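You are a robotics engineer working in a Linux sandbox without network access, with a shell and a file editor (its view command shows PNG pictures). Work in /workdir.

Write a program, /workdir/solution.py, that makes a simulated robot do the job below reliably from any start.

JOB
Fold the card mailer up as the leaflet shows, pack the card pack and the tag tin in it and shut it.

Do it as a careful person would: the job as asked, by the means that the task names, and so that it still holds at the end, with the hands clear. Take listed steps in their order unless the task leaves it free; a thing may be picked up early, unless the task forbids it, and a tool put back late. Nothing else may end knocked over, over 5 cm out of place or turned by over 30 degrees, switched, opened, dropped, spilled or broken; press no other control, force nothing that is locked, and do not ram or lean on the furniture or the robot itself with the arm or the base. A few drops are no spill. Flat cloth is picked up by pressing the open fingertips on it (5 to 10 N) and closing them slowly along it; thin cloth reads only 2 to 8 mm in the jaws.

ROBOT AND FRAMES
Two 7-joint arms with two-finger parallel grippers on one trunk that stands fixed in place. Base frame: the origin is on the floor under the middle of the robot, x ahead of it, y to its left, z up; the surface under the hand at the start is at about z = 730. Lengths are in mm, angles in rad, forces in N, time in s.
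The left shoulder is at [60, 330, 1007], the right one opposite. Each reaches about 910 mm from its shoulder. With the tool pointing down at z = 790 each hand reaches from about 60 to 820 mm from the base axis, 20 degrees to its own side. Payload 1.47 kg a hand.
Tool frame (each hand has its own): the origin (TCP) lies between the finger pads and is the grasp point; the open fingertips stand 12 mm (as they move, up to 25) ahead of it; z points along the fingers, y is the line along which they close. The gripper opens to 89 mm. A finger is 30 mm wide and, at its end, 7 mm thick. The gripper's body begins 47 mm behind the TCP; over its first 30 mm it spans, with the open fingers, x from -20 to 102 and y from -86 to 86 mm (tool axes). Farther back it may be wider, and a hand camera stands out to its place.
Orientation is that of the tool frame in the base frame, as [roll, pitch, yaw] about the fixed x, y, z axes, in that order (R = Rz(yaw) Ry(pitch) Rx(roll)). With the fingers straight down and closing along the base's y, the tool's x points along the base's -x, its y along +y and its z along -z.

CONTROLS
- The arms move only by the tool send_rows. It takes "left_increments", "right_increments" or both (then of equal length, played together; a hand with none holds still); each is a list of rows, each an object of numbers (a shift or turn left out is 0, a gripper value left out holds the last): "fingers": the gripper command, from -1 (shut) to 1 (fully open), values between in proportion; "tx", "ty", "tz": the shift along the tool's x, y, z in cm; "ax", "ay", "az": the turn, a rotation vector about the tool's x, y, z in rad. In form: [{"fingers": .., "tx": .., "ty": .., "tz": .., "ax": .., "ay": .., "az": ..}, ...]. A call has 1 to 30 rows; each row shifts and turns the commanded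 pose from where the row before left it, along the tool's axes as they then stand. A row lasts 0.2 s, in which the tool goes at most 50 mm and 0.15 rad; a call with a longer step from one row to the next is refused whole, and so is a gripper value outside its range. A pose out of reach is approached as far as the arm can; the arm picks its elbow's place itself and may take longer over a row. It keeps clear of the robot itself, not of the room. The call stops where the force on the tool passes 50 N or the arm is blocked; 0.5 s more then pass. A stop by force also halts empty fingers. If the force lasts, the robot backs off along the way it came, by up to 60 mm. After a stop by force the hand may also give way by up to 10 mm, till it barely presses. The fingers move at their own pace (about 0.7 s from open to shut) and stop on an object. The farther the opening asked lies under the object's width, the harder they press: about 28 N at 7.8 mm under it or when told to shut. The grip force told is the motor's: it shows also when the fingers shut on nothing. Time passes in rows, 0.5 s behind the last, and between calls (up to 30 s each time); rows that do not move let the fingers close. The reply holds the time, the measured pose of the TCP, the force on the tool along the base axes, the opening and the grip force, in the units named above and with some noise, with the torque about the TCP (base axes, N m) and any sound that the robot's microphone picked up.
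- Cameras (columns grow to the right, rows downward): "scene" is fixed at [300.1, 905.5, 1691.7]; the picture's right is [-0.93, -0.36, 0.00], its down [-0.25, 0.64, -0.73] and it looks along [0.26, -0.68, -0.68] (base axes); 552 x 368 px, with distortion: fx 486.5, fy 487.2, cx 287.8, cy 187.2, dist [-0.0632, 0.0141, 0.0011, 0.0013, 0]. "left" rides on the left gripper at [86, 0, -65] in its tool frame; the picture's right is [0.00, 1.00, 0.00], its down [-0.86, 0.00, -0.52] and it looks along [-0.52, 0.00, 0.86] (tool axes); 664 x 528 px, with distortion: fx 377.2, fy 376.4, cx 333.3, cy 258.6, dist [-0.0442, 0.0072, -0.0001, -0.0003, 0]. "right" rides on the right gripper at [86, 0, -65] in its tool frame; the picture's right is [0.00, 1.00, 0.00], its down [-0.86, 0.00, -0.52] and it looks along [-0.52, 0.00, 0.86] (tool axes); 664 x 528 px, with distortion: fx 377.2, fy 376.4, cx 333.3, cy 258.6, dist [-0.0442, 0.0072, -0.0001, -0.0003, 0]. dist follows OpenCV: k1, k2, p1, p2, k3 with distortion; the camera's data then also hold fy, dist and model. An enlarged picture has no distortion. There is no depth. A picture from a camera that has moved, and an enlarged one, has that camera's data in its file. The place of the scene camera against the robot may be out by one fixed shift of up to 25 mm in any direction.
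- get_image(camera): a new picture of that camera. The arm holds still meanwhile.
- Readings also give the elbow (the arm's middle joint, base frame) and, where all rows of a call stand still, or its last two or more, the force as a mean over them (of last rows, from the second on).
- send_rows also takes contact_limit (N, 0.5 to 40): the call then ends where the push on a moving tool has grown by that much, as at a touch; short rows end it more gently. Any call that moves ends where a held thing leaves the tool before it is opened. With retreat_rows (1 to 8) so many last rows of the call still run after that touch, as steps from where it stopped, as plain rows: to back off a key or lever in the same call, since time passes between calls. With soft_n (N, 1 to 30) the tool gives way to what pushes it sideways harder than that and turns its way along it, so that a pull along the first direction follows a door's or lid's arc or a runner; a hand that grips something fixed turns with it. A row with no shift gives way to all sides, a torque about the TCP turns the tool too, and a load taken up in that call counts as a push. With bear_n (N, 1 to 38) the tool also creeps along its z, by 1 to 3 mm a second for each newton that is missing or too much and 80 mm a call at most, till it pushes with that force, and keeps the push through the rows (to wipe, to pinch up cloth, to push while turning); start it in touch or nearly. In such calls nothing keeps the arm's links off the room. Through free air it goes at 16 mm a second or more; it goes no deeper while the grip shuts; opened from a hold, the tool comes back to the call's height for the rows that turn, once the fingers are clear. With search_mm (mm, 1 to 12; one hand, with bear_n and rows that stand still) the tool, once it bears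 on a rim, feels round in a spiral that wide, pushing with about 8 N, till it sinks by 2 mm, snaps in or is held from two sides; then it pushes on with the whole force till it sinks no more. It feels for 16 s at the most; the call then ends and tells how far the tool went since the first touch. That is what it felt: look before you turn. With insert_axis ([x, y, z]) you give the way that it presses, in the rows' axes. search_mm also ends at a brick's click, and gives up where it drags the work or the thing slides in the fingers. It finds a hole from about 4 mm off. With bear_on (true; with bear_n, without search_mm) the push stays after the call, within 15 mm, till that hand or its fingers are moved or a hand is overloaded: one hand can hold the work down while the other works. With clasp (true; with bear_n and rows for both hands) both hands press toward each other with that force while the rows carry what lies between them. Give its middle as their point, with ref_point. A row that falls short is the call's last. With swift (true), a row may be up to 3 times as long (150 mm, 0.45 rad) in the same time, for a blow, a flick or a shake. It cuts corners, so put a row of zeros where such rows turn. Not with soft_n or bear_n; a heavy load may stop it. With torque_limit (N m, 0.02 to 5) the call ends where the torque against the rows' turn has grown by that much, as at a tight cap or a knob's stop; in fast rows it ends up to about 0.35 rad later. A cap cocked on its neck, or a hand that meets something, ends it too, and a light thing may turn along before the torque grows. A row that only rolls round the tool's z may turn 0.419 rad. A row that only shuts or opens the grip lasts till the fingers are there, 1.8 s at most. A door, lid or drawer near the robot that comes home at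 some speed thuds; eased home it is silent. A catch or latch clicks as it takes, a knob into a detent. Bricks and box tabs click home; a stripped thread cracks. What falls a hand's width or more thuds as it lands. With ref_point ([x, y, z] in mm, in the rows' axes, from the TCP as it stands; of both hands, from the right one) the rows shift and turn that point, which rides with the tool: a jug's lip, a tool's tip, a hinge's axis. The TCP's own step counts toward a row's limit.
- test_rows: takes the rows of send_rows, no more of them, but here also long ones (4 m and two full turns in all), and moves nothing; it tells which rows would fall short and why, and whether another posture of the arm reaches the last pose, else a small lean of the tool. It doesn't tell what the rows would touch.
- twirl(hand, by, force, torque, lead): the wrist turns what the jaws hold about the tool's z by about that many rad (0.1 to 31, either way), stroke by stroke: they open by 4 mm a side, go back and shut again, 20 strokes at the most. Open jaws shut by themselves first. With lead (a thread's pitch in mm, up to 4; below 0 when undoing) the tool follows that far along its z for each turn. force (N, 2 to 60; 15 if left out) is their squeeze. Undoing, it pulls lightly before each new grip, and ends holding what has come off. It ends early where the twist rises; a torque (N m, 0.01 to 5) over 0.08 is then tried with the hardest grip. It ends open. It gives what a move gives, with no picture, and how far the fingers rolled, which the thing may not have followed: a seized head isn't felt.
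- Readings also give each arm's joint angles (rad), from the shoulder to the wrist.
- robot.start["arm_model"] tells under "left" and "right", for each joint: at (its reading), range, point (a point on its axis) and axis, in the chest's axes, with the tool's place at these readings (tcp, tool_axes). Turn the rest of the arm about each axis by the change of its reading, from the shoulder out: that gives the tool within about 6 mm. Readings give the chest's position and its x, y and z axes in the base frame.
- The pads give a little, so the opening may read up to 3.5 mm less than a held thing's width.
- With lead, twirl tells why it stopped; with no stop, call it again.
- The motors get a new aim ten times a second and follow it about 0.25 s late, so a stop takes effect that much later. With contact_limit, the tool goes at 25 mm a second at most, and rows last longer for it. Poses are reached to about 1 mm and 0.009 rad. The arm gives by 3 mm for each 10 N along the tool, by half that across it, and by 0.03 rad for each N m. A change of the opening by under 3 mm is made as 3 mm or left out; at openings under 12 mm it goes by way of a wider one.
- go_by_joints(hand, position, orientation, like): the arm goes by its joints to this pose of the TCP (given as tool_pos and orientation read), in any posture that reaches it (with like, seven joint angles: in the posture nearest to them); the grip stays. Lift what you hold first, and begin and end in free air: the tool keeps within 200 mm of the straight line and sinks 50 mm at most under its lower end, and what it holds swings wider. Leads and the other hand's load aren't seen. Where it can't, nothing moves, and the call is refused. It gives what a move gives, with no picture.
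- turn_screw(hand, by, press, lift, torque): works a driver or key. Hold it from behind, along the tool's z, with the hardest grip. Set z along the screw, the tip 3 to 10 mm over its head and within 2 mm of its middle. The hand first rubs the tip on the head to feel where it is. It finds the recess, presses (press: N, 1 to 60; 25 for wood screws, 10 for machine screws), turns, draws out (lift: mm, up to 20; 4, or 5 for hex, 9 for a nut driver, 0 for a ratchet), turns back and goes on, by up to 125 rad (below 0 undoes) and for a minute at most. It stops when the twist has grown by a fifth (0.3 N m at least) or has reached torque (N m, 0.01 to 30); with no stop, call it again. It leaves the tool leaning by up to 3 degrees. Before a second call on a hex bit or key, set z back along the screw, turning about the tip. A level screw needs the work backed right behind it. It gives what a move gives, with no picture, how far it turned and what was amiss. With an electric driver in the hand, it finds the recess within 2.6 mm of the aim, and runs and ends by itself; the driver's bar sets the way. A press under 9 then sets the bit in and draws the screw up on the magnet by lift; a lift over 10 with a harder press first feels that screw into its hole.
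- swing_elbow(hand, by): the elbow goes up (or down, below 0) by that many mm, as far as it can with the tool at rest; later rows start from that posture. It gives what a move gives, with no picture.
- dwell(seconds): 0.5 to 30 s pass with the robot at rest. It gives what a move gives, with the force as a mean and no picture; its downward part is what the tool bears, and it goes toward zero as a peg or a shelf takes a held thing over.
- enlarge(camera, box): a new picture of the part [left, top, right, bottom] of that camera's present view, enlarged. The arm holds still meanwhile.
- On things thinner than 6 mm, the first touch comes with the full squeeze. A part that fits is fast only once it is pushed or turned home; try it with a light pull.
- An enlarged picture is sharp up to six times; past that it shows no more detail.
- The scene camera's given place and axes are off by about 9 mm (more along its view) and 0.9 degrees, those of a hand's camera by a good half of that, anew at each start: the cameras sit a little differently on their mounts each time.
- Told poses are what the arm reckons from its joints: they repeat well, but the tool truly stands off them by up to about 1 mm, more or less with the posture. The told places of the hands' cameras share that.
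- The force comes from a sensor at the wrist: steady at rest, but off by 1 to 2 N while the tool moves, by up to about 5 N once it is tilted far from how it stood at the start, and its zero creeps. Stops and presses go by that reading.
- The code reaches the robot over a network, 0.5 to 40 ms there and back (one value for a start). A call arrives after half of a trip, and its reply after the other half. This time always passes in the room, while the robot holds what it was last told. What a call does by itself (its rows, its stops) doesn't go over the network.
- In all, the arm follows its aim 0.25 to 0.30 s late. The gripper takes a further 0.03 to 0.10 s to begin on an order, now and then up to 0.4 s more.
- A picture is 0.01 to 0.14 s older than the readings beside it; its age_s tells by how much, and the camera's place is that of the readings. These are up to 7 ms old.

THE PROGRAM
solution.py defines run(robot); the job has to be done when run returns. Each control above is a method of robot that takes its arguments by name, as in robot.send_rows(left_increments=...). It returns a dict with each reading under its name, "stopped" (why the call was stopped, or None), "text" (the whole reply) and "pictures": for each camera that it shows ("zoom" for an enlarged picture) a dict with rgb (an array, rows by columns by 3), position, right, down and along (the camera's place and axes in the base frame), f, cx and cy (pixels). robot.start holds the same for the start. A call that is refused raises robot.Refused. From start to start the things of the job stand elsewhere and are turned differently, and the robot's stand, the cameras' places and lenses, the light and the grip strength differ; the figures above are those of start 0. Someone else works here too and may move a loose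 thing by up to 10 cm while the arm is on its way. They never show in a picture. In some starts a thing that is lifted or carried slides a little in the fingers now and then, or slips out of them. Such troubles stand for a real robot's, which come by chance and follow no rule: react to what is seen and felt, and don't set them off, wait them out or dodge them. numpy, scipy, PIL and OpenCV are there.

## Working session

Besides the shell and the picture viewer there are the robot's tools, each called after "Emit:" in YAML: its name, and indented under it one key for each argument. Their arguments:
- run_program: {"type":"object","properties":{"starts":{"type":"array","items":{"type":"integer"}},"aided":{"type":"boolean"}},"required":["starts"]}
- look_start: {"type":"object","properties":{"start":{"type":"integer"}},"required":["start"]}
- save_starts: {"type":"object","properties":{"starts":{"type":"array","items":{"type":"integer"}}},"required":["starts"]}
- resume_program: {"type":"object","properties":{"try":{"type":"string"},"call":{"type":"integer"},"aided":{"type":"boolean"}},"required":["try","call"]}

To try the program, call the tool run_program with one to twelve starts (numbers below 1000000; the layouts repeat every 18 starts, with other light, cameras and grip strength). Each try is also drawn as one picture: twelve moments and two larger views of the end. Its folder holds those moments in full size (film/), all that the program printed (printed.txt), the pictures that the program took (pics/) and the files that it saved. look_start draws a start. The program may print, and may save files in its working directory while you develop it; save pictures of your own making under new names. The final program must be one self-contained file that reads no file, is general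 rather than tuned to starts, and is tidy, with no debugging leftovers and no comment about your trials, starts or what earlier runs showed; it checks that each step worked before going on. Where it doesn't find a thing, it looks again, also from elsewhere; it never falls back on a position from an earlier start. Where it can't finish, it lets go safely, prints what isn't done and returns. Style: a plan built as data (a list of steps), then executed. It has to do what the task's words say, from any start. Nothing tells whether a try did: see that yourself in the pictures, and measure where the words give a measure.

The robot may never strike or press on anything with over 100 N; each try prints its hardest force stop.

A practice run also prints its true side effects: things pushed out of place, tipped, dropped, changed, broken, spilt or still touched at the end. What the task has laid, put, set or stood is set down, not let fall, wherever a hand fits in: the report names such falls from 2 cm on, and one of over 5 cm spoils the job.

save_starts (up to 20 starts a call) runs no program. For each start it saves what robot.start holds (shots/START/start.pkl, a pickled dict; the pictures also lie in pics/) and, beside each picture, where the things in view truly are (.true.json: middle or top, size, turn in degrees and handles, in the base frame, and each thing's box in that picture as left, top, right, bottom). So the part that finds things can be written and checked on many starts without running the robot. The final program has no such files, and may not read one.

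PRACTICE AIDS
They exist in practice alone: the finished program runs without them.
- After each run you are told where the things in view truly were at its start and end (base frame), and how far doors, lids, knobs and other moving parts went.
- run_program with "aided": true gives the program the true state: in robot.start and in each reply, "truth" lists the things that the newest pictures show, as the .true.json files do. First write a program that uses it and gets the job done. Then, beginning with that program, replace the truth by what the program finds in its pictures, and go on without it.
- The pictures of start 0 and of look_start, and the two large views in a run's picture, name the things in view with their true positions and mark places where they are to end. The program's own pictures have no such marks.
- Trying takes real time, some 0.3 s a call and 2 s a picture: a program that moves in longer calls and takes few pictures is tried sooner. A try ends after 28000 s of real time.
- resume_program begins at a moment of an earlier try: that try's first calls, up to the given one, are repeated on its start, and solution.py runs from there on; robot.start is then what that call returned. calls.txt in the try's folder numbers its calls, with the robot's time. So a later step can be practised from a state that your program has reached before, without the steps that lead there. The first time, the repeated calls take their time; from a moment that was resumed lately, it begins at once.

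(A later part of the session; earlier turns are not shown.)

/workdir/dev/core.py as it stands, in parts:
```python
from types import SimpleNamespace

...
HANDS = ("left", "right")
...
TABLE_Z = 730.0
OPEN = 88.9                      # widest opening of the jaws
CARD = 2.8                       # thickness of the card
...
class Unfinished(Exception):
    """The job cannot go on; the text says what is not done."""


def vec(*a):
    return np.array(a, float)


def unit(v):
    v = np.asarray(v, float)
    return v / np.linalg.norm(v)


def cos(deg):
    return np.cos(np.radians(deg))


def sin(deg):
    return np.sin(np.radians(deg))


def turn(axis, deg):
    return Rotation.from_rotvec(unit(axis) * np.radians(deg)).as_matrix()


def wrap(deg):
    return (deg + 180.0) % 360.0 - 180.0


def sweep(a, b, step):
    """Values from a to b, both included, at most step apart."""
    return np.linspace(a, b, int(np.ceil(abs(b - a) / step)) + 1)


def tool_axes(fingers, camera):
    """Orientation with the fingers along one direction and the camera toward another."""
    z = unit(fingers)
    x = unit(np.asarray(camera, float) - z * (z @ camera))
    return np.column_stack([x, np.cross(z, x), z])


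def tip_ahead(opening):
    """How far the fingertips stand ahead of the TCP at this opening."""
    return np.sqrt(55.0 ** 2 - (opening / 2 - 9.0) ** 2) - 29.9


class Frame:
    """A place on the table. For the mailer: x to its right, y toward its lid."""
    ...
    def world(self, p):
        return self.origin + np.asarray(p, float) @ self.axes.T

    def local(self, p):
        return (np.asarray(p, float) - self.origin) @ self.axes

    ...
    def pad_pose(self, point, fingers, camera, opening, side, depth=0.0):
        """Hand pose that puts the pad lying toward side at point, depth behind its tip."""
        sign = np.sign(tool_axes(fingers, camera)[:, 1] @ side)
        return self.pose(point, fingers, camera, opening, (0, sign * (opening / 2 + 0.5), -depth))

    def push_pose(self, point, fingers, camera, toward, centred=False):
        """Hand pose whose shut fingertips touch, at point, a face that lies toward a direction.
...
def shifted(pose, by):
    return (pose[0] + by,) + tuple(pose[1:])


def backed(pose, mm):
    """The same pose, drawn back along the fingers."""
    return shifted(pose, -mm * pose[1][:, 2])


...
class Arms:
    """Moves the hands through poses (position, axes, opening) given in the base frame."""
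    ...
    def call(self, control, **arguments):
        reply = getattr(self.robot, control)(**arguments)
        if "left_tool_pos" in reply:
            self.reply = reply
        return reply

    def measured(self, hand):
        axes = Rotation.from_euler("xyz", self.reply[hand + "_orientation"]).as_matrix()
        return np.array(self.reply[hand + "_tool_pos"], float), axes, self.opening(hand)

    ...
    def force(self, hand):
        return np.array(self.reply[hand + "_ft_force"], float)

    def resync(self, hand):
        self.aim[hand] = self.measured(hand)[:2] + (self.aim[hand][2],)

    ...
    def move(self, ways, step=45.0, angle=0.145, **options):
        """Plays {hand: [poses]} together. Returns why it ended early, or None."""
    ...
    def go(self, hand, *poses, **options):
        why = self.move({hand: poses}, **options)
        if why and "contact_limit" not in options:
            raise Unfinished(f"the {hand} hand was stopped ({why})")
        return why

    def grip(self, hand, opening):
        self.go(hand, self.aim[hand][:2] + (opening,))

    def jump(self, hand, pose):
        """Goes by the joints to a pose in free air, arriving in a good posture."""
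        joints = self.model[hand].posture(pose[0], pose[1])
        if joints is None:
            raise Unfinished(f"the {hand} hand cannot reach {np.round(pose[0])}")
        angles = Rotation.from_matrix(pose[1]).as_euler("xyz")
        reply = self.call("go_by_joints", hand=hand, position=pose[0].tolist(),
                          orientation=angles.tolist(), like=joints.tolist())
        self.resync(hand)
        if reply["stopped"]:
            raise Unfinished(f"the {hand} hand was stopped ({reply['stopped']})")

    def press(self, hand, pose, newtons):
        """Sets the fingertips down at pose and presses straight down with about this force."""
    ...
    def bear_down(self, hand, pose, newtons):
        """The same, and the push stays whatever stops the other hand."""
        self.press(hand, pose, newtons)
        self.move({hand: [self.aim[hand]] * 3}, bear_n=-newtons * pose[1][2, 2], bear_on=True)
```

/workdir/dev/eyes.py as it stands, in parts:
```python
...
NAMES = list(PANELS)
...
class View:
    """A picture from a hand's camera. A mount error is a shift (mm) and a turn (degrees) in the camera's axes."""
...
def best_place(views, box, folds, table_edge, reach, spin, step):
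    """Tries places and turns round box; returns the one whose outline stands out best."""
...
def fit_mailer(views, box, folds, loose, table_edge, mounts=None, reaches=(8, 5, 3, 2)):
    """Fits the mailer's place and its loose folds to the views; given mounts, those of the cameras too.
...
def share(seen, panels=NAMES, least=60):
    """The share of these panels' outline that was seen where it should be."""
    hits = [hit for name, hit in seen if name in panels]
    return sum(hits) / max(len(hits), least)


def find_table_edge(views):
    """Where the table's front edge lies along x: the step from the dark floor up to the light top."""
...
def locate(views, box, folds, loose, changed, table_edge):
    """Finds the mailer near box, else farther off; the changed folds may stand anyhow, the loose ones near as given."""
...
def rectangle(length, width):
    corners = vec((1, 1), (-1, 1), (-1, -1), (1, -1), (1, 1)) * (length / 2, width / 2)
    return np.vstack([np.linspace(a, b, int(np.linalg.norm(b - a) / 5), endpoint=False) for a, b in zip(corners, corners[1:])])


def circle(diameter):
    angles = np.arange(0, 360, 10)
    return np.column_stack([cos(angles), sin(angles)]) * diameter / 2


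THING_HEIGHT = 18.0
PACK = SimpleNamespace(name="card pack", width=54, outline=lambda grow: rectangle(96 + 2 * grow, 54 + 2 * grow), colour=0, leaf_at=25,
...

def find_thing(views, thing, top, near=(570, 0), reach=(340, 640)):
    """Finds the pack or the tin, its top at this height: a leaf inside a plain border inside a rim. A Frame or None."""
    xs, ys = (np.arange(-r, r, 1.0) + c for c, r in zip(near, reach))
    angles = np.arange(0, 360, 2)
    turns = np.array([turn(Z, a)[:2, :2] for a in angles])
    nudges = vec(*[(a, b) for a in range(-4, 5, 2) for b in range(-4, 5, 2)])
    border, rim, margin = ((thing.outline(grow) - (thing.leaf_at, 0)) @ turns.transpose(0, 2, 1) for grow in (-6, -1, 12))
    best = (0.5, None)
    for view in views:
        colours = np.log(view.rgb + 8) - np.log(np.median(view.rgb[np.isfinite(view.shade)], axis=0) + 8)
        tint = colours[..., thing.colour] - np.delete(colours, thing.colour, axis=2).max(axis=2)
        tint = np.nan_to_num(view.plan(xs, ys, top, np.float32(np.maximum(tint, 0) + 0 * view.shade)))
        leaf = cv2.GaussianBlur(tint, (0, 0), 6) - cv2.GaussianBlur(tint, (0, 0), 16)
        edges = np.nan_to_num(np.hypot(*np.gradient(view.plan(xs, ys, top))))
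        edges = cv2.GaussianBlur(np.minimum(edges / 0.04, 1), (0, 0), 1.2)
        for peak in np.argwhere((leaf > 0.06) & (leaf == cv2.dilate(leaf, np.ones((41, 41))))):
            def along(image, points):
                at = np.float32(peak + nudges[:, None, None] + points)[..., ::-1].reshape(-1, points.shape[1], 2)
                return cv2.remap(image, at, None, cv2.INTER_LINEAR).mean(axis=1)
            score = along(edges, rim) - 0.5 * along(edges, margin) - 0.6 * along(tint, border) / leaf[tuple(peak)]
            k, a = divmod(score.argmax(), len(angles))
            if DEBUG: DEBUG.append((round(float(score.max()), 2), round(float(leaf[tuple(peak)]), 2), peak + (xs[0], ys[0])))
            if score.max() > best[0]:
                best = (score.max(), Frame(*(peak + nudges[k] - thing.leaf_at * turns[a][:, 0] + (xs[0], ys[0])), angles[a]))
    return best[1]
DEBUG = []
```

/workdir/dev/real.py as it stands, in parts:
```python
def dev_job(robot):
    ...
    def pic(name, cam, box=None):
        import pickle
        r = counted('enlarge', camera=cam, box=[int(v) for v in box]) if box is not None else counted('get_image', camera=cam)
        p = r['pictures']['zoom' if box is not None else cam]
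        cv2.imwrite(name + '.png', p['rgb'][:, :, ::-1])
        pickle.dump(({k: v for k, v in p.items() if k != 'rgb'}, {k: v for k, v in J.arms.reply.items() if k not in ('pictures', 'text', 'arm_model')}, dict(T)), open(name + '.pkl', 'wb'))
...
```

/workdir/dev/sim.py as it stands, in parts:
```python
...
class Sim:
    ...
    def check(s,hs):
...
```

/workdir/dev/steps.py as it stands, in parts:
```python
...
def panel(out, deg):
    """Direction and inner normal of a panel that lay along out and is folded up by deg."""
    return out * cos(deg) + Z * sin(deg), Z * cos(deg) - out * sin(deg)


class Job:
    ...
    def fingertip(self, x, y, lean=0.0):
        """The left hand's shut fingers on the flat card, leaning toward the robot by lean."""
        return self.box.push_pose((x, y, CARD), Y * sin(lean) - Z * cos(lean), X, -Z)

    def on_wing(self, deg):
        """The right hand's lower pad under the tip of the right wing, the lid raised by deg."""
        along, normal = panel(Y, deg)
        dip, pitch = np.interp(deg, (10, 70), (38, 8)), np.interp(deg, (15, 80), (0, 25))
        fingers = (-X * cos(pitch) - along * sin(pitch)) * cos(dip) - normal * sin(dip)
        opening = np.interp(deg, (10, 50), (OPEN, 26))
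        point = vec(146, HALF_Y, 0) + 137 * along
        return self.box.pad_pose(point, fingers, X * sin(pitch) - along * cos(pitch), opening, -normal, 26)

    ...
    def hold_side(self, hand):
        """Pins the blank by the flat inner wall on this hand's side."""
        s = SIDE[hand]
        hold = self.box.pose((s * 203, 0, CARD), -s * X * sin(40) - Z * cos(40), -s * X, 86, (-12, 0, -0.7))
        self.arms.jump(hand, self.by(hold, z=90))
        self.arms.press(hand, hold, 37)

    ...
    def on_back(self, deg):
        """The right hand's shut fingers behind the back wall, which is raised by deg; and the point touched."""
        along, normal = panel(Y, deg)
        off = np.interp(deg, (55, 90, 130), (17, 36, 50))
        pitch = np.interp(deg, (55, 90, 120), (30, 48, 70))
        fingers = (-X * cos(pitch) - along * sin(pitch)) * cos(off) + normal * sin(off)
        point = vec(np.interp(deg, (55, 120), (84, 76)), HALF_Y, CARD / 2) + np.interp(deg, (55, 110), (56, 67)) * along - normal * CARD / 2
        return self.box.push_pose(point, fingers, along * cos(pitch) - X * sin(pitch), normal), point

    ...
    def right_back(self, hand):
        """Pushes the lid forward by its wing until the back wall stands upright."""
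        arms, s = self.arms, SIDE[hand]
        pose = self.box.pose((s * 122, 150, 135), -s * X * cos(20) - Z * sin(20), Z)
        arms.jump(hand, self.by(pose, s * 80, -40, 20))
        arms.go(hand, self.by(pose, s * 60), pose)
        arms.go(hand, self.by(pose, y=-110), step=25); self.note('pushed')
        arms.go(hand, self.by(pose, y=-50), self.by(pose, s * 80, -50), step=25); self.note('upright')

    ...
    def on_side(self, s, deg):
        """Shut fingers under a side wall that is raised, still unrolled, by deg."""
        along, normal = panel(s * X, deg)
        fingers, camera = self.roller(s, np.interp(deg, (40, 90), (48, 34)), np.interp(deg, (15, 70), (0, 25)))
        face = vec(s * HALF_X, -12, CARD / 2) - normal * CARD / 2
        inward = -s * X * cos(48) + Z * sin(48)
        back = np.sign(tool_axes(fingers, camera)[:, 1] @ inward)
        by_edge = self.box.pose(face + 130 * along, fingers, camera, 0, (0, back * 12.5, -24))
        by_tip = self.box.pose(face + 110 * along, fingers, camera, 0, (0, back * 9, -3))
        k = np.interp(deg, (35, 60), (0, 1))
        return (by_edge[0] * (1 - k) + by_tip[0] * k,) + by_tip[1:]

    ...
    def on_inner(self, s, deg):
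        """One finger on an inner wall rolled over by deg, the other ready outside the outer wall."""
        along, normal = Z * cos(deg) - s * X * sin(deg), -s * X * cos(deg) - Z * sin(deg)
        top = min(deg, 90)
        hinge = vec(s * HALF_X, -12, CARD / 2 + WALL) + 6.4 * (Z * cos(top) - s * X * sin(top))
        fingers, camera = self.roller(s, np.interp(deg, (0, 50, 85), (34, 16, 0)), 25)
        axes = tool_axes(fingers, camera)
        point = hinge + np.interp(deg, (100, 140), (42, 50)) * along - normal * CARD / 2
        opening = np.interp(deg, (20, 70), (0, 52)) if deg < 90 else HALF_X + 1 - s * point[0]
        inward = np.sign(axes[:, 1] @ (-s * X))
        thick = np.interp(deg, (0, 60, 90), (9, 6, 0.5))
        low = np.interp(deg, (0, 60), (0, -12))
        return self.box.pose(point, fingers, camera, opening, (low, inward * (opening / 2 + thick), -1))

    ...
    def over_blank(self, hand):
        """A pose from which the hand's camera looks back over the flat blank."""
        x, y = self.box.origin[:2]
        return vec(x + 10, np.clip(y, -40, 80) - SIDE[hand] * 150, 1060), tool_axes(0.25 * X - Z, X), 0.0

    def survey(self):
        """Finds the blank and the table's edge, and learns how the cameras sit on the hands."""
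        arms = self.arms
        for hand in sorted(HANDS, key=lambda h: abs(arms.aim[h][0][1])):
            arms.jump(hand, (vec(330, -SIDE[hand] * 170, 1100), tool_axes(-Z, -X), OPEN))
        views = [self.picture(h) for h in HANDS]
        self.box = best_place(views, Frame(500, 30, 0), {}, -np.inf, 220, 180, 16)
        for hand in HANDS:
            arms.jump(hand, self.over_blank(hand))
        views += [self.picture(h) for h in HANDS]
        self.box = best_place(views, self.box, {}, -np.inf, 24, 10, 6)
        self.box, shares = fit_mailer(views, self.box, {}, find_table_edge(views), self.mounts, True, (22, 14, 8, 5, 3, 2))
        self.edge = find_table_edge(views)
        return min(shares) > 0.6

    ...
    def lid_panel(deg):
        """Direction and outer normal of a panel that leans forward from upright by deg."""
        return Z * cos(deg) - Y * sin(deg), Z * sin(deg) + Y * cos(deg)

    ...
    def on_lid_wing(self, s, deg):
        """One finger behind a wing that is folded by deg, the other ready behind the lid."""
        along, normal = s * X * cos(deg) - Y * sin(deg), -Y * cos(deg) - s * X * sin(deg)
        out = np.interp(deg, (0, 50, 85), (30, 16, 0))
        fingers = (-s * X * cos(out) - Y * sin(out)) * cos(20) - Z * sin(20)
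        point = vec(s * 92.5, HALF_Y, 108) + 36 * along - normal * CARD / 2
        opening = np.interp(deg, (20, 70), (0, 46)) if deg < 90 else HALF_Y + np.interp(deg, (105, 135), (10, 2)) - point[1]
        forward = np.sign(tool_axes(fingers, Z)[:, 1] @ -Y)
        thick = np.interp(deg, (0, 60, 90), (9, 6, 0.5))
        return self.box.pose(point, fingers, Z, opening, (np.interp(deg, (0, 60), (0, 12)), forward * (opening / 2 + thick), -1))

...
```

```bash
cd /workdir; mkdir -p dev/old; mv dev/steps*.py dev/e[0-9]*.py dev/old/; cp dev/real.py dev/core.py dev/eyes.py dev/old/
python3 - <<'E'
s=open('dev/eyes.py').read()
s=s.replace('best = (0.5, None)','best = (0.42, None)')
s=s.replace('''            if DEBUG: DEBUG.append((round(float(score.max()), 2), round(float(leaf[tuple(peak)]), 2), peak + (xs[0], ys[0])))
''','').replace('DEBUG = []\n','')
i=s.index('THING_HEIGHT ='); j=s.index('def find_thing')
s=s[:i]+'''# A thing to pack: the colour channel of its leaf and how far that lies off its middle, the directions it may be
# gripped from, how far ahead of the fingers its middle is held, its spot in the tray and the hand's turn there.
Thing = namedtuple("Thing", "name width outline colour leaf_at headings ahead spot swing")
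PACK = Thing("card pack", 54, lambda grow: rectangle(96 + 2 * grow, 54 + 2 * grow), 0, 25, (0, 180), 10, (-27, 4), 180)
TIN = Thing("tag tin", 52, lambda grow: circle(52 + 2 * grow), 1, 4, range(0, 360, 15), 0, (41, 0), 135)
THING_HEIGHT = 18.0


'''+s[j:]
open('dev/eyes.py','w').write(s)
s=open('dev/core.py').read()
s=s.replace('from types import SimpleNamespace','from collections import namedtuple\nfrom types import SimpleNamespace')
s=s.replace('''    """The job cannot go on; the text says what is not done."""
''','''    """The job cannot go on; the text says why."""


class Stopped(Unfinished):
    """A move did not go as planned; its step can be tried again."""
''')
s=s.replace('raise Unfinished(f"the {hand} hand','raise Stopped(f"the {hand} hand')
s=s.replace('''        reply = getattr(self.robot, control)(**arguments)
''','''        try:
            reply = getattr(self.robot, control)(**arguments)
        except self.robot.Refused as refusal:
            raise Stopped(f"{control} was refused ({refusal})") from refusal
''')
s=s.replace('''        angles = Rotation.from_matrix(pose[1]).as_euler("xyz")
''','''        if abs(pose[2] - self.aim[hand][2]) > 1:
            self.grip(hand, pose[2])
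        angles = Rotation.from_matrix(pose[1]).as_euler("xyz")
''')
open('dev/core.py','w').write(s)
E
cat > dev/job.py <<'E'


HALF_X, HALF_Y, WALL, LID = 103.2, 61.5, 63.0, 120.0
OTHER = {"left": "right", "right": "left"}
LOCKED = {"outer": 90.0, "top": 82.0, "inner": 98.0}     # folds of a side whose tabs are home


def panel(out, deg):
    """Direction and inner normal of a panel that lay along out and is folded up by deg."""
    return out * cos(deg) + Z * sin(deg), Z * cos(deg) - out * sin(deg)


def lid_panel(deg):
    """Direction and outer normal of a panel that leans forward from upright by deg."""
    return Z * cos(deg) - Y * sin(deg), Z * sin(deg) + Y * cos(deg)


def roller(s, out, ahead):
    """Directions of the fingers and the camera of a hand that leans out over side s and points ahead."""
    down = -s * X * sin(out) - Z * cos(out)
    return down * cos(ahead) + Y * sin(ahead), Y * cos(ahead) - down * sin(ahead)


class Job:
    """What is known of the mailer and the things, and the moves that fold and pack it.

    Every action begins and ends with the hands in free air. s is 1 on the right side and -1 on the left."""

    def __init__(self, robot):
        self.arms = Arms(robot)
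        self.mounts = {h: np.zeros(6) for h in HANDS}
        self.box = self.edge = self.carrier = None
        self.folds = dict.fromkeys(NAMES[1:], 0.0)
        self.places = {}

    def by(self, pose, x=0.0, y=0.0, z=0.0):
        return shifted(pose, self.box.axes @ vec(x, y, z))

    def locked_sides(self):
        return [side for side in HANDS if self.folds[side + " outer"] > 80]

    # Looking

    def picture(self, hand):
        return View(hand, self.arms.call("get_image", camera=hand)["pictures"][hand], self.mounts[hand])

    def over_blank(self, hand):
        """A pose from which the hand's camera looks back over the flat blank."""
        x, y = self.box.origin[:2]
        return vec(x + 10, np.clip(y, -40, 80) - SIDE[hand] * 150, 1060), tool_axes(0.25 * X - Z, X), 0.0

    def before_mailer(self, hand, back=120, apart=150, height=315):
        """A pose from which the hand's camera looks ahead at the mailer."""
        x, y = self.box.origin[:2]
        position = vec(max(x - back, 300), np.clip(y, -10, 60) - SIDE[hand] * apart, TABLE_Z + height)
        return position, tool_axes(-Z, -X), 0.0

    def survey(self):
        """Finds the blank and the table's edge, and learns how the cameras sit on the hands."""
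        arms = self.arms
        for x, apart, z in ((330, 170, 1100), (400, 210, 1160), (300, 140, 1180)):
            for hand in sorted(HANDS, key=lambda h: abs(arms.aim[h][0][1])):
                arms.jump(hand, (vec(x, -SIDE[hand] * apart, z), tool_axes(-Z, -X), OPEN))
            views = [self.picture(h) for h in HANDS]
            self.box = best_place(views, Frame(500, 30, 0), {}, -np.inf, 220, 180, 16)
            for hand in HANDS:
                arms.jump(hand, self.over_blank(hand))
            views += [self.picture(h) for h in HANDS]
            box = best_place(views, self.box, {}, -np.inf, 24, 10, 6)
            self.box, _, seen = fit_mailer(views, box, {}, [], find_table_edge(views), self.mounts, (22, 14, 8, 5, 3, 2))
            if share(seen) > 0.7:
                self.edge = find_table_edge(views)
                self.note_things(views)
                return
        raise Unfinished("the flat blank cannot be found")

    def note_things(self, views):
        for thing in (PACK, TIN):
            place = find_thing(views, thing, TABLE_Z + THING_HEIGHT + 1)
            if place:
                self.places[thing] = place

    def see(self, changed=()):
        """Finds the mailer and its folds from where the hands are. The changed folds may stand anyhow."""
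        loose = [n for n in NAMES if n.split()[-1] in ("front", "back", "lid", "tuck", "wing", "ear")]
        if self.locked_sides():
            loose = ["lid", "tuck", "left wing", "right wing"] if self.folds["lid"] < 80 else []
        views = [self.picture(h) for h in HANDS]
        box, folds, seen = locate(views, self.box, self.folds, loose, changed, self.edge)
        if share(seen) < 0.55:
            return False
        self.box, self.folds = box, folds
        self.note_things(views)
        return True

    def look(self, changed=()):
        for viewpoint in ((120, 150, 315), (60, 200, 350), (150, 130, 400)):
            for hand in HANDS:
                self.arms.jump(hand, self.before_mailer(hand, *viewpoint))
            if self.see(changed):
                return
        raise Unfinished("the mailer cannot be made out")

    # Sliding the blank to the table's edge, where a finger gets under it

    def free_lane(self, left, right):
        """The y for the mailer, near the robot's middle, that leaves this much room to the things on either side."""
        ys = [place.origin[1] for place in self.places.values()]
        low = max([y + right for y in ys if y < self.box.origin[1]], default=-np.inf)
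        high = min([y - left for y in ys if y > self.box.origin[1]], default=np.inf)
        return np.clip(np.clip(25, low, high) if low < high else (low + high) / 2, -30, 120)

    def edge_place(self):
        return Frame(self.edge + 80, self.free_lane(240, 305), -90)

    def at_edge(self):
        off = np.abs(self.box.origin - self.edge_place().origin)
        return off[0] < 5 and off[1] < 15 and abs(wrap(self.box.yaw + 90)) < 2

    def drag(self, goal):
        """One stroke: both hands bear on the blank and slide it toward the goal. They slip by about a third."""
        arms, now, follows = self.arms, self.box, 0.7
        shift, spin = (goal.origin - now.origin) / follows, wrap(goal.yaw - now.yaw) / follows
        part = min(1.0, 150 / (np.linalg.norm(shift) + 2.6 * abs(spin) + 1))
        way = [Frame(*(now.origin + t * shift)[:2], now.yaw + t * spin) for t in np.linspace(0, part, 7)]
        pairs = [((-135, 0), (135, 0)), ((-95, -40), (30, 170)), ((95, -40), (-30, 170)), ((0, -50), (0, 200))]
        if self.folds["back"] > 8:
            pairs = [((-215, -20), (215, -20))]
        pair = max(([vec(*p, CARD) for p in pair] for pair in pairs), key=lambda p: abs(way[3].axes[1] @ unit(p[1] - p[0])))
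        spots = dict(zip(HANDS, sorted(pair, key=lambda p: -way[3].world(p)[1])))
        poses = {h: [(f.world(spots[h]) + Z * (tip_ahead(0) - 2), tool_axes(-Z, X), 0.0) for f in way] for h in HANDS}
        arms.both({h: [shifted(poses[h][0], z * Z) for z in (220, 10)] for h in HANDS})
        arms.both({h: poses[h][:1] for h in HANDS}, step=4)
        arms.move({h: poses[h][:1] + poses[h] for h in HANDS}, step=14, bear_n=8)
        for hand in HANDS:
            arms.resync(hand)
        self.box = Frame(*(now.origin + follows * part * shift)[:2], now.yaw + follows * part * spin)
        arms.both({h: [shifted(arms.aim[h], 220 * Z), self.over_blank(h)] for h in HANDS})

    def bring_to_edge(self):
        for _ in range(14):
            if self.at_edge():
                return
            for hand in HANDS:
                if self.arms.aim[hand][1][0, 0] < 0:
                    self.arms.jump(hand, self.over_blank(hand))
            self.drag(self.edge_place())
            if not self.see():
                self.look()
        raise Stopped("the blank does not come to the table's edge")

    # The front and back walls

    def fingertip(self, x, y, lean=0.0):
        """The left hand's shut fingers on the flat card, leaning toward the robot by lean."""
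        return self.box.push_pose((x, y, CARD), Y * sin(lean) - Z * cos(lean), X, -Z)

    def under_wing(self, deg):
        """The right hand's lower pad under the tip of the right wing, the lid raised by deg."""
        along, normal = panel(Y, deg)
        dip, pitch = np.interp(deg, (10, 70), (38, 8)), np.interp(deg, (15, 80), (0, 25))
        fingers = (-X * cos(pitch) - along * sin(pitch)) * cos(dip) - normal * sin(dip)
        opening = np.interp(deg, (10, 50), (OPEN, 26))
        point = vec(146, HALF_Y, 0) + 137 * along
        return self.box.pad_pose(point, fingers, X * sin(pitch) - along * cos(pitch), opening, -normal, 26)

    def lift_back(self):
        """Tips the blank over the table's edge, gets a finger under the lid and swings the back wall up by it."""
        self.bring_to_edge()
        arms, by = self.arms, self.by
        tip, hold, under = self.fingertip(-30, -114), self.fingertip(0, -40, 35), self.under_wing(10)
        arms.jump("left", by(tip, z=60))
        arms.jump("right", by(under, x=45, z=70))
        arms.both({"left": [by(tip, z=8)], "right": [by(under, x=45)]})
        arms.go("left", by(tip, z=-7), step=4)
        arms.go("right", under, step=20)
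        arms.go("left", by(tip, z=4), step=4)
        arms.go("left", by(tip, z=25), by(hold, z=25))
        arms.press("left", hold, 32)
        arms.go("right", *[self.under_wing(a) for a in [*sweep(10, 132, 8), *sweep(132, 60, 8)]])
        arms.go("right", by(self.under_wing(60), x=70), by(self.under_wing(60), 80, -80, 60))
        arms.go("left", by(hold, z=120))

    def on_front(self, deg, x):
        """The right hand's outer pad behind the front wall, which is raised by deg; and the point touched."""
        along, normal = panel(-Y, deg)
        tilt = np.interp(deg, (0, 20, 50, 75, 110, 160), (27, 42, 44, 40, 22, 15))
        fingers = Y * sin(tilt) - Z * cos(tilt)
        face = vec(x, -HALF_Y, CARD / 2) - normal * CARD / 2
        if deg + tilt < 90:
            tip = face + WALL * along + 17 * fingers
        else:
            tip = face + np.interp(deg, (70, 130), (50, 61)) * along
        return self.box.pad_pose(tip, fingers, -X, np.interp(deg, (0, 25), (60, 26)), -Y - Z), tip

    def lift_front(self):
        """Swings the overhanging front wall up, then slides the blank by that wall to where both arms work well."""
        if abs(self.box.origin[0] - self.edge - 80) > 12 or abs(wrap(self.box.yaw + 90)) > 6:
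            self.bring_to_edge()
        arms, by, along = self.arms, self.by, panel(-Y, 48)[0]
        hold, start = self.fingertip(-10, 16, -6), self.on_front(0, 35)[0]

        def pinch(opening):
            return self.box.pose(vec(35, -HALF_Y, CARD / 2) + 40 * along, -along, -X, opening)

        arms.jump("left", by(hold, 0, -30, 110))
        arms.press("left", hold, 32)
        arms.jump("right", by(start, 50, -25, 60))
        arms.go("right", by(start, 0, -20, 35), by(start, 0, -8, 0))
        arms.go("right", *[self.on_front(a, 35)[0] for a in [*sweep(0, 75, 5), *sweep(75, 50, 10)]])
        arms.go("right", pinch(14), pinch(0), pinch(0))
        arms.go("left", by(hold, z=20), by(hold, -120, -20, 140))
        self.box = Frame(max(420, self.edge + 76), self.free_lane(300, 275), -90)
        arms.go("right", pinch(0), step=20)
        arms.go("right", pinch(30), backed(pinch(30), 50), by(backed(pinch(30), 50), z=80))

    def hold_side(self, hand):
        """Pins the blank by the flat inner wall on this hand's side."""
        s = SIDE[hand]
        hold = self.box.pose((s * 203, 0, CARD), -s * X * sin(40) - Z * cos(40), -s * X, 86, (-12, 0, -0.7))
        self.arms.jump(hand, self.by(hold, z=90))
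        self.arms.press(hand, hold, 37)

    def rise(self, hand, mm=120):
        self.arms.go(hand, shifted(self.arms.aim[hand], mm * Z))

    def press_over(self, t, point):
        """Presses the back (t = 1) or front wall, touched at point, far over, so that it springs back to upright."""
        arms, start = self.arms, self.arms.aim["right"]
        touch = start[1].T @ (self.box.world(point) - start[0])
        for _ in range(16):
            position, axes, _ = arms.measured("right")
            _, y, z = self.box.local(position + axes @ touch)
            left = z - CARD - (HALF_Y - t * y) * np.tan(np.radians(20))
            _, sideways, down = arms.force("right") @ self.box.axes
            if left < 0.7 or down > 42:
                break
            give = np.clip(0.8 * (t * sideways - 0.3 * down) - 2.5, -3, 3)
            if arms.move({"right": [self.by(arms.aim["right"], y=t * give, z=-min(7, left + 1.5))]}, step=4):
                break
        arms.go("right", start, step=12)

    def on_back(self, deg):
        """The right hand's shut fingers behind the back wall, which is raised by deg; and the point touched."""
        along, normal = panel(Y, deg)
        off = np.interp(deg, (55, 90, 130), (17, 36, 50))
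        pitch = np.interp(deg, (55, 90, 120), (30, 48, 70))
        fingers = (-X * cos(pitch) - along * sin(pitch)) * cos(off) + normal * sin(off)
        foot = vec(np.interp(deg, (55, 120), (84, 76)), HALF_Y, CARD / 2)
        point = foot + np.interp(deg, (55, 110), (56, 67)) * along - normal * CARD / 2
        return self.box.push_pose(point, fingers, along * cos(pitch) - X * sin(pitch), normal), point

    def crease_back(self):
        arms, by = self.arms, self.by
        start, last = self.on_back(46)[0], self.on_back(75)[0]
        self.hold_side("left")
        arms.jump("right", by(start, 125, -40, 70))
        arms.go("right", by(start, 95, 5, 10), *[self.on_back(a)[0] for a in sweep(46, 134, 8)])
        self.press_over(1, self.on_back(134)[1])
        arms.go("right", *[self.on_back(a)[0] for a in sweep(134, 75, 8)], by(last, 100, 10, 30), by(last, 120, -140, 60))
        self.rise("left")

    def crease_front(self):
        arms, by = self.arms, self.by
        start, last = self.on_front(28, -35)[0], self.on_front(72, -35)[0]
        self.hold_side("left")
        arms.jump("right", by(start, 40, -30, 80))
        arms.go("right", by(start, 0, -24, 20), by(start, 0, -14, 0), *[self.on_front(a, -35)[0] for a in sweep(28, 134, 8)])
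        self.press_over(-1, self.on_front(134, -35)[1])
        arms.go("right", *[self.on_front(a, -35)[0] for a in sweep(134, 72, 8)], by(last, 0, -20, 60), by(last, 80, -20, 100))
        self.rise("left")

    # The ears and the sides

    def on_ear(self, s, t, deg, further=0.0):
        """Shut fingers behind an ear of the back (t = 1) or front wall that is folded in by deg."""
        along = s * X * cos(deg) - t * Y * sin(deg)
        normal = -s * X * sin(deg) - t * Y * cos(deg)
        marks = (-55, 0, 45, 90, 130, 170)
        if t > 0:
            lean = np.interp(deg, marks, (48, 45, 34, 20, 28, 37))
            way = np.interp(deg, marks, (0, 10, 45, 75, 90, 90))
            camera = s * X * sin(way) + Y * cos(way)
        else:
            lean = np.interp(deg, marks, (12, 12, 12, 10, 10, 11))
            way = 90 - np.clip(deg, 0, 180)
            camera = Y * cos(np.clip(deg, 0, 90)) - s * X * sin(np.clip(deg, 0, 90))
        fingers = -(s * X * cos(way) - Y * sin(way)) * sin(lean) - Z * cos(lean)
        hinge = vec(100 * s, HALF_Y * t, np.interp(deg, (45, 90), (13, 26 if t > 0 else 15)))
        point = hinge + np.interp(deg, (90, 170), (44, 38)) * along + normal * (further - CARD / 2)
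        return self.box.push_pose(point, fingers, camera, normal, centred=True)

    def fold_ear(self, hand, wall):
        """Sweeps an ear round against its wall, from where it springs back to square."""
        arms, by, s, t = self.arms, self.by, SIDE[hand], 1 if wall == "back" else -1
        start, last = self.on_ear(s, t, -55), self.on_ear(s, t, 70)
        self.hold_side(OTHER[hand])
        if t > 0:
            arms.jump(hand, by(start, s * 110, -60, 80))
            arms.go(hand, by(start, s * 70, 20, 40), by(start, s * 5, 15, 0))
        else:
            arms.jump(hand, by(start, s * 15, -15, 85))
            arms.go(hand, by(start, 0, -8, 0))
        arms.go(hand, *[self.on_ear(s, t, a) for a in sweep(-55, 172, 14)], self.on_ear(s, t, 172, 5))
        arms.go(hand, *[self.on_ear(s, t, a) for a in sweep(172, 70, 17)], by(last, s * 35, -t * 5, 75), by(last, s * 65, -45, 110))
        self.rise(OTHER[hand])

    def hold_front(self, hand):
        """Pinches the front wall and holds it upright."""
        arms, s = self.arms, SIDE[hand]

        def pinch(deg, opening):
            along = panel(-Y, deg)[0]
            return self.box.pose(vec(s * 48, -HALF_Y, 0) + 36 * along, -s * X * sin(32) - along * cos(32), -s * X, opening)

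        over = pinch(self.folds["front"], 36)
        arms.jump(hand, backed(self.by(over, z=30), 50))
        arms.go(hand, backed(over, 45), over)
        arms.grip(hand, 0)
        if not 1 < arms.opening(hand) < 6:
            raise Stopped("the front wall is not between the fingers")
        arms.go(hand, pinch(90, 0), angle=0.08)

    def let_go(self, hand):
        self.arms.grip(hand, 30)
        self.arms.go(hand, backed(self.arms.aim[hand], 70))

    def right_back(self):
        """Pushes the lid forward by its wing until the back wall stands upright."""
        arms, by = self.arms, self.by
        pose = self.box.pose((122, 150, 135), -X * cos(20) - Z * sin(20), Z)
        self.hold_front("left")
        arms.jump("right", by(pose, 80, -40, 20))
        arms.go("right", by(pose, 60), pose)
        arms.go("right", by(pose, y=-110), by(pose, y=-50), by(pose, 80, -50), step=25)
        arms.go("right", by(pose, 90, -170, 30))
        self.let_go("left")

    def under_side(self, s, deg):
        """Shut fingers under a side wall that is raised, still unrolled, by deg."""
        along, normal = panel(s * X, deg)
        fingers, camera = roller(s, np.interp(deg, (40, 90), (48, 34)), np.interp(deg, (15, 70), (0, 25)))
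        face = vec(s * HALF_X, -12, CARD / 2) - normal * CARD / 2
        back = np.sign(tool_axes(fingers, camera)[:, 1] @ (-s * X * cos(48) + Z * sin(48)))
        by_edge = self.box.pose(face + 130 * along, fingers, camera, 0, (0, back * 12.5, -24))
        by_tip = self.box.pose(face + 110 * along, fingers, camera, 0, (0, back * 9, -3))
        return shifted(by_edge, np.interp(deg, (35, 60), (0, 1)) * (by_tip[0] - by_edge[0]))

    def on_inner(self, s, deg):
        """One finger on an inner wall rolled over by deg, the other ready outside the outer wall."""
        along, normal = Z * cos(deg) - s * X * sin(deg), -s * X * cos(deg) - Z * sin(deg)
        top = min(deg, 90)
        hinge = vec(s * HALF_X, -12, CARD / 2 + WALL) + 6.4 * (Z * cos(top) - s * X * sin(top))
        fingers, camera = roller(s, np.interp(deg, (0, 50, 85), (34, 16, 0)), 25)
        point = hinge + np.interp(deg, (100, 140), (42, 50)) * along - normal * CARD / 2
        opening = np.interp(deg, (20, 70), (0, 52)) if deg < 90 else HALF_X + 1 - s * point[0]
        inward = np.sign(tool_axes(fingers, camera)[:, 1] @ (-s * X))
        offset = (np.interp(deg, (0, 60), (0, -12)), inward * (opening / 2 + np.interp(deg, (0, 60, 90), (9, 6, 0.5))), -1)
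        return self.box.pose(point, fingers, camera, opening, offset)

    def fold_side(self, hand):
        """Raises a side wall, rolls it over the ears and squeezes it until its tabs are home."""
        arms, by, s, other = self.arms, self.by, SIDE[hand], OTHER[hand]
        under = self.under_side(s, 14)
        self.hold_front(other)
        arms.jump(hand, by(under, s * 45, 0, 70))
        arms.go(hand, by(under, s * 45))
        held, (reach, deg) = arms.aim[other], (HALF_X, 9) if self.locked_sides() else (234, 6.5)
        pivot, tilt = self.box.world((-s * reach, 0, 0)), turn(self.box.axes @ Y, -s * deg)
        arms.go(other, (pivot + tilt @ (held[0] - pivot), tilt @ held[1], 0), step=10, angle=0.04)
        arms.go(hand, under, step=20)
        arms.go(other, held, by(held, z=-3), step=10, angle=0.04)
        arms.go(hand, *[self.under_side(s, a) for a in sweep(14, 90, 8)])
        arms.go(hand, *[self.on_inner(s, a) for a in sweep(0, 148, 8)])
        rolled = arms.aim[hand]
        for lift in (2, 3, 4, 5, 6, 3, 5, 7):
            arms.go(hand, opened(by(rolled, s * 5, 0, lift), 26))
            arms.grip(hand, 0)
            if arms.opening(hand) < 12:
                break
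            arms.go(hand, rolled)
        top = self.box.push_pose((s * 99, 0, WALL + CARD), rolled[1][:, 2] @ self.box.axes, Y, -Z)
        arms.go(hand, opened(by(rolled, s * 11, 0, 4), 26), opened(by(top, z=20), 26))
        arms.grip(hand, 0)
        arms.press(hand, top, 12)
        arms.go(hand, by(top, z=20), by(top, s * 30, -60, 90))
        arms.go(other, held)
        self.let_go(other)
        self.folds.update({f"{hand} {name}": deg for name, deg in LOCKED.items()}, front=90.0, back=90.0)

    # Packing

    def is_packed(self, thing):
        return thing in self.places and (np.abs(self.box.local(self.places[thing].origin)[:2]) < (75, 40)).all()

    def on_thing(self, thing, place, z, opening):
        """Fingers straight down, their tips z over the table, astride a thing at place; the camera toward its x."""
        return opened(place.pose((thing.ahead, 0, z), -Z, X, thing.width), opening)

    def search(self, thing):
        """Looks over the table from one spot after another until the thing shows."""
        for x, y in ((0, 280), (120, 330), (-60, 380), (60, 170)):
            for hand in HANDS:
                s = SIDE[hand]
                self.arms.jump(hand, (vec(self.box.origin[0] + x, -s * y, 1080), tool_axes(-Z, -X + s * Y), 0.0))
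            self.note_things([self.picture(h) for h in HANDS])
            if thing in self.places:
                return
        raise Unfinished(f"the {thing.name} cannot be found")

    def pick_up(self, thing):
        """Hovers over the thing until it is seen to lie under the hand, and grips it. Returns the hand and the place."""
        arms = self.arms
        for _ in range(5):
            if thing not in self.places:
                self.search(thing)
                if self.is_packed(thing):
                    raise Stopped(f"the {thing.name} is in the tray already")
            place = self.places.pop(thing)
            hand = "left" if place.origin[1] > self.box.origin[1] else "right"
            heading = min((wrap(place.yaw + a) for a in thing.headings), key=lambda a: abs(a + SIDE[hand] * 20))
            place = Frame(*place.origin[:2], heading)
            arms.jump(hand, self.on_thing(thing, place, 140, OPEN))
            seen = find_thing([self.picture(hand)], thing, TABLE_Z + THING_HEIGHT, place.origin[:2], (200, 200))
            if not seen:
                continue
            self.places[thing] = seen
            spin = min((wrap(seen.yaw + a - heading) for a in thing.headings), key=abs)
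            if np.linalg.norm(seen.origin - place.origin) > 20 or abs(spin) > 20:
                continue
            place = Frame(*seen.origin[:2], heading + spin)
            arms.go(hand, self.on_thing(thing, place, 30, OPEN))
            if not arms.go(hand, self.on_thing(thing, place, 4, OPEN), step=5, contact_limit=6):
                arms.grip(hand, thing.width - 12)
                if self.holds(hand, thing):
                    return hand, place
                arms.grip(hand, OPEN)
            self.rise(hand)
        raise Stopped(f"the {thing.name} cannot be gripped")

    def holds(self, hand, thing):
        return abs(self.arms.opening(hand) - thing.width) < 6

    def pack(self, thing):
        """Carries a thing low to the tray, lifts it over the wall and sets it down inside."""
        arms, grip = self.arms, thing.width - 12
        hand, start = self.pick_up(thing)
        s, self.carrier = SIDE[hand], hand
        del self.places[thing]
        last = self.box.yaw + 90 + s * thing.swing

        def pose(x, y, z, heading):
            return self.on_thing(thing, Frame(*self.box.world((x, y, 0))[:2], heading), z, grip)

        def carry(*poses, **options):
            why = arms.go(hand, *poses, **options)
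            if not self.holds(hand, thing):
                raise Stopped(f"the {thing.name} slipped from the fingers")
            return why

        carry(self.on_thing(thing, start, 22, grip), pose(s * 280, 0, 22, start.yaw), step=25)
        carry(*[pose(s * 280, 0, 22, a) for a in sweep(start.yaw, last - s * 45, 60)], pose(s * 180, -8, 22, last - s * 22))
        carry(pose(s * 180, -8, 90, last - s * 22), pose(thing.spot[0], -8, 90, last), step=25)
        x, y = thing.spot
        meant = self.box.world((x, -8, 0))
        seen = find_thing([self.picture(hand)], thing, TABLE_Z + 86 + THING_HEIGHT, meant[:2], (90, 90))
        if seen:
            x, y = (x, y) - np.clip((seen.origin - meant) @ self.box.axes, -20, 20)[:2]
        carry(pose(x, y, 90, last))
        carry(pose(x, y, CARD + 1, last), step=5, contact_limit=4)
        if self.box.local(arms.aim[hand][0])[2] > 62:
            carry(pose(x, y, 90, last), pose(s * 280, 0, 90, last - s * 45))
            raise Stopped(f"the {thing.name} caught on a wall")
        arms.grip(hand, thing.width + 7)
        self.carrier = None
        arms.go(hand, self.by(arms.aim[hand], z=100), self.by(arms.aim[hand], s * 30, -80, 140))

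    # The lid

    def on_tuck(self, deg, opening):
        """The right hand astride the tuck flap, which is folded forward by deg."""
        along = lid_panel(deg)[0]
        point = vec(62, HALF_Y, CARD / 2 + WALL + LID) + 27 * along
        return self.box.pose(point, -X * cos(30) - along * sin(30), -along, opening)

    def fold_tuck(self):
        arms, start = self.arms, self.on_tuck(0, 60)
        self.hold_front("left")
        arms.jump("right", backed(start, 90))
        arms.go("right", start)
        arms.grip("right", 0)
        arms.go("right", *[self.on_tuck(a, 0) for a in [*sweep(0, 104, 7), *sweep(104, 55, 7)]])
        self.let_go("right")
        self.let_go("left")

    def on_wing(self, s, deg):
        """One finger behind a wing that is folded by deg, the other ready behind the lid."""
        along, normal = s * X * cos(deg) - Y * sin(deg), -Y * cos(deg) - s * X * sin(deg)
        out = np.interp(deg, (0, 50, 85), (30, 16, 0))
        fingers = (-s * X * cos(out) - Y * sin(out)) * cos(20) - Z * sin(20)
        point = vec(s * 92.5, HALF_Y, 108) + 36 * along - normal * CARD / 2
        opening = np.interp(deg, (20, 70), (0, 46)) if deg < 90 else HALF_Y + np.interp(deg, (105, 135), (10, 2)) - point[1]
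        forward = np.sign(tool_axes(fingers, Z)[:, 1] @ -Y)
        offset = (np.interp(deg, (0, 60), (0, 12)), forward * (opening / 2 + np.interp(deg, (0, 60, 90), (9, 6, 0.5))), -1)
        return self.box.pose(point, fingers, Z, opening, offset)

    def fold_wing(self, hand):
        """Sweeps a wing round against the lid, from where it springs back to square."""
        arms, by, s = self.arms, self.by, SIDE[hand]
        start, last = self.on_wing(s, 0), self.on_wing(s, 80)
        self.hold_front(OTHER[hand])
        arms.jump(hand, by(start, s * 80, -20, 10))
        arms.go(hand, by(start, s * 40, 14), by(start, 0, 14), *[self.on_wing(s, a) for a in [*sweep(0, 90, 10), *sweep(90, 172, 10)]])
        arms.go(hand, *[self.on_wing(s, a) for a in sweep(172, 80, 12)], by(last, s * 60), by(last, s * 80, -80, 40))
        self.let_go(OTHER[hand])

    def on_lid(self, lid, tuck):
        """The right hand astride the tuck's crease: one finger on the lid, closed by lid, one on the tuck, folded by tuck."""
        (along, normal), (flap, face) = lid_panel(lid), lid_panel(lid + tuck)
        crease = vec(np.interp(lid, (0, 40), (50, -10)), HALF_Y, CARD / 2 + WALL) + LID * along
        on_lid, on_tuck = crease - 30 * along + normal * CARD / 2, crease + 36 * flap + face * CARD / 2
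        across = on_tuck - on_lid
        out = unit(np.cross(across, X))
        out = out * np.sign(out @ normal)
        lean = np.interp(lid, (0, 36), (70, 32))
        return self.box.pose((on_lid + on_tuck) / 2, -X * sin(lean) - out * cos(lean), out, np.linalg.norm(across) - 1, (-13, 0, -1))

    def shut_lid(self):
        """Leans the lid over, curls the tuck in behind the front wall and presses the lid home."""
        arms, by = self.arms, self.by
        hold = self.box.pose((-104, -5, WALL + 3), X * sin(25) - Z * cos(25), -X, 0, (-7, 0, 0))
        start = self.on_lid(-10, 35)
        arms.jump("left", by(hold, -30, -30, 70))
        arms.bear_down("left", hold, 34)
        arms.jump("right", by(start, 100, -20, 20))
        arms.go("right", by(start, 60), start)
        arms.go("right", *[self.on_lid(a, np.interp(a, (0, 25), (35, 44))) for a in sweep(-10, 36, 8)])
        arms.go("right", *[self.on_lid(np.interp(a, (44, 117), (36, 54)), a) for a in sweep(44, 117, 9)])
        arms.go("right", *[self.on_lid(a, 117) for a in sweep(54, 68, 4)])
        arms.go("right", *[self.on_lid(68, a) for a in sweep(117, 40, 10)])
        arms.resync("left")
        arms.go("left", by(arms.aim["left"], z=20), by(arms.aim["left"], -60, 0, 60))
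        arms.go("right", *[self.on_lid(a, np.interp(a, (68, 90), (40, 5))) for a in sweep(68, 94, 4)])
        arms.go("right", by(arms.aim["right"], z=20), by(arms.aim["right"], z=130), step=15)
        self.folds.update(lid=90.0, tuck=90.0)

    def draw_back(self):
        """Sets down what is carried, lets go and takes both hands up and away, from wherever they are."""
        arms = self.arms
        for hand in HANDS:
            arms.resync(hand)
        if self.carrier and arms.opening(self.carrier) > arms.aim[self.carrier][2] + 4:
            pose = arms.aim[self.carrier]
            arms.move({self.carrier: [shifted(pose, (TABLE_Z + 25 - pose[0][2]) * Z)]}, step=5, contact_limit=4)
        self.carrier = None
        for hand in sorted(HANDS, key=lambda h: -arms.aim[h][0][2]):
            pose = opened(arms.aim[hand], min(OPEN, arms.opening(hand) + 12))
            if pose[0][2] < TABLE_Z + 280:
                away = backed(pose, 70)
                arms.move({hand: [pose, away, shifted(away, max(0.0, TABLE_Z + 230 - away[0][2]) * Z)]}, step=25)


# A step is done when its folds rest at these angles or more and its check, if it has one, holds.
Step = namedtuple("Step", "text action arguments folds check", defaults=((), {}, None))
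PLAN = [
    Step("lift the back wall", Job.lift_back, folds={"back": 46}),
    Step("lift the front wall", Job.lift_front, folds={"front": 25}),
    Step("stand the back wall up", Job.crease_back, folds={"back": 81}),
    Step("stand the front wall up", Job.crease_front, folds={"front": 74}),
    *[Step(f"fold the {side} {wall} ear in", Job.fold_ear, (side, wall), {f"{side} {wall} ear": 65})
      for side in SIDE for wall in ("back", "front")],
    Step("bring the back wall upright again", Job.right_back, folds={"back": 82}),
    *[Step(f"raise the {side} side and roll it over the ears", Job.fold_side, (side,), {f"{side} outer": 84})
      for side in SIDE],
    *[Step(f"pack the {thing.name}", Job.pack, (thing,), check=Job.is_packed) for thing in (PACK, TIN)],
    Step("fold the tuck flap", Job.fold_tuck, folds={"tuck": 35}),
    *[Step(f"fold the {side} wing", Job.fold_wing, (side,), {f"{side} wing": 75}) for side in SIDE],
    Step("shut the lid", Job.shut_lid, folds={"lid": 85}),
]
TRIES = 4


def is_done(job, step):
    folded = all(job.folds[name] >= least for name, least in step.folds.items())
    return folded and (step.check is None or step.check(job, *step.arguments))


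def carry_out(job, step):
    """Acts and looks until the step is seen to be done."""
    for _ in range(TRIES):
        if is_done(job, step):
            return
        try:
            step.action(job, *step.arguments)
        except Stopped as trouble:
            print(f"{step.text}: {trouble}")
            job.draw_back()
        job.look(list(step.folds))
    if not is_done(job, step):
        raise Unfinished(f"it failed {TRIES} times")


def run(robot):
    job, steps = Job(robot), list(PLAN)
    try:
        job.survey()
        while steps:
            carry_out(job, steps[0])
            steps.pop(0)
        print("The mailer is folded, packed and shut.")
    except Unfinished as trouble:
        print(f"Giving up: {trouble}. Not done:", "; ".join(step.text for step in steps))
        job.draw_back()
E
python3 - <<'E'
s=open('/workdir/dev/core.py').read()
s=s.replace('''def backed(pose, mm):''','''def opened(pose, opening):
    return pose[0], pose[1], opening


def backed(pose, mm):''')
s=s.replace('''    def grip(self, hand, opening):
        self.go(hand, self.aim[hand][:2] + (opening,))
''','''    def both(self, ways, **options):
        why = self.move(ways, **options)
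        if why:
            raise Stopped(f"the hands were stopped ({why})")

    def grip(self, hand, opening):
        self.go(hand, opened(self.aim[hand], opening))
''')
open('/workdir/dev/core.py','w').write(s)
E
cat /tmp/t4.py | head -30
```

```text
exec(open('/tmp/t3.py').read().split("if __name__")[0])
for o,e in (((425,0),250),((480,50),400)):
    S=tray(o,e)
    for i,n in enumerate(S.names):
        if 'wing' in n or n=='tuck':
            a,mx=(86,172) if 'wing' in n else (50,100); S.d.qpos[S.qa[i]]=np.radians(a); S.mx[i]=mx; S.rest[i]=a
    S.play({},0.5); J=make(g,S)
    def note(t):
        m=S.reply()['sim']; a=m['angles']; d=J.box.local(m['o'])
        print(t,f"d={d[0]:.0f},{d[1]:.0f},{(m['yaw']-J.box.yaw+180)%360-180:.0f} t{m['tilt']:.0f}",*[f'{k}={a[k]:.0f}' for k in('back','lid','tuck','rwing','lwing','linner')],S.report())
        S.frames.append(S.draw())
    J.note=note; S.view=(-50,20,1.2,(0,0,100))
    try:
        for h in SM.HANDS: J.arms.jump(h,J.look_pose(h))
        J.shut_lid('right')
    except Exception as x: print(repr(x)); J.note('x')
S.sheet(n=8,cols=4)
```

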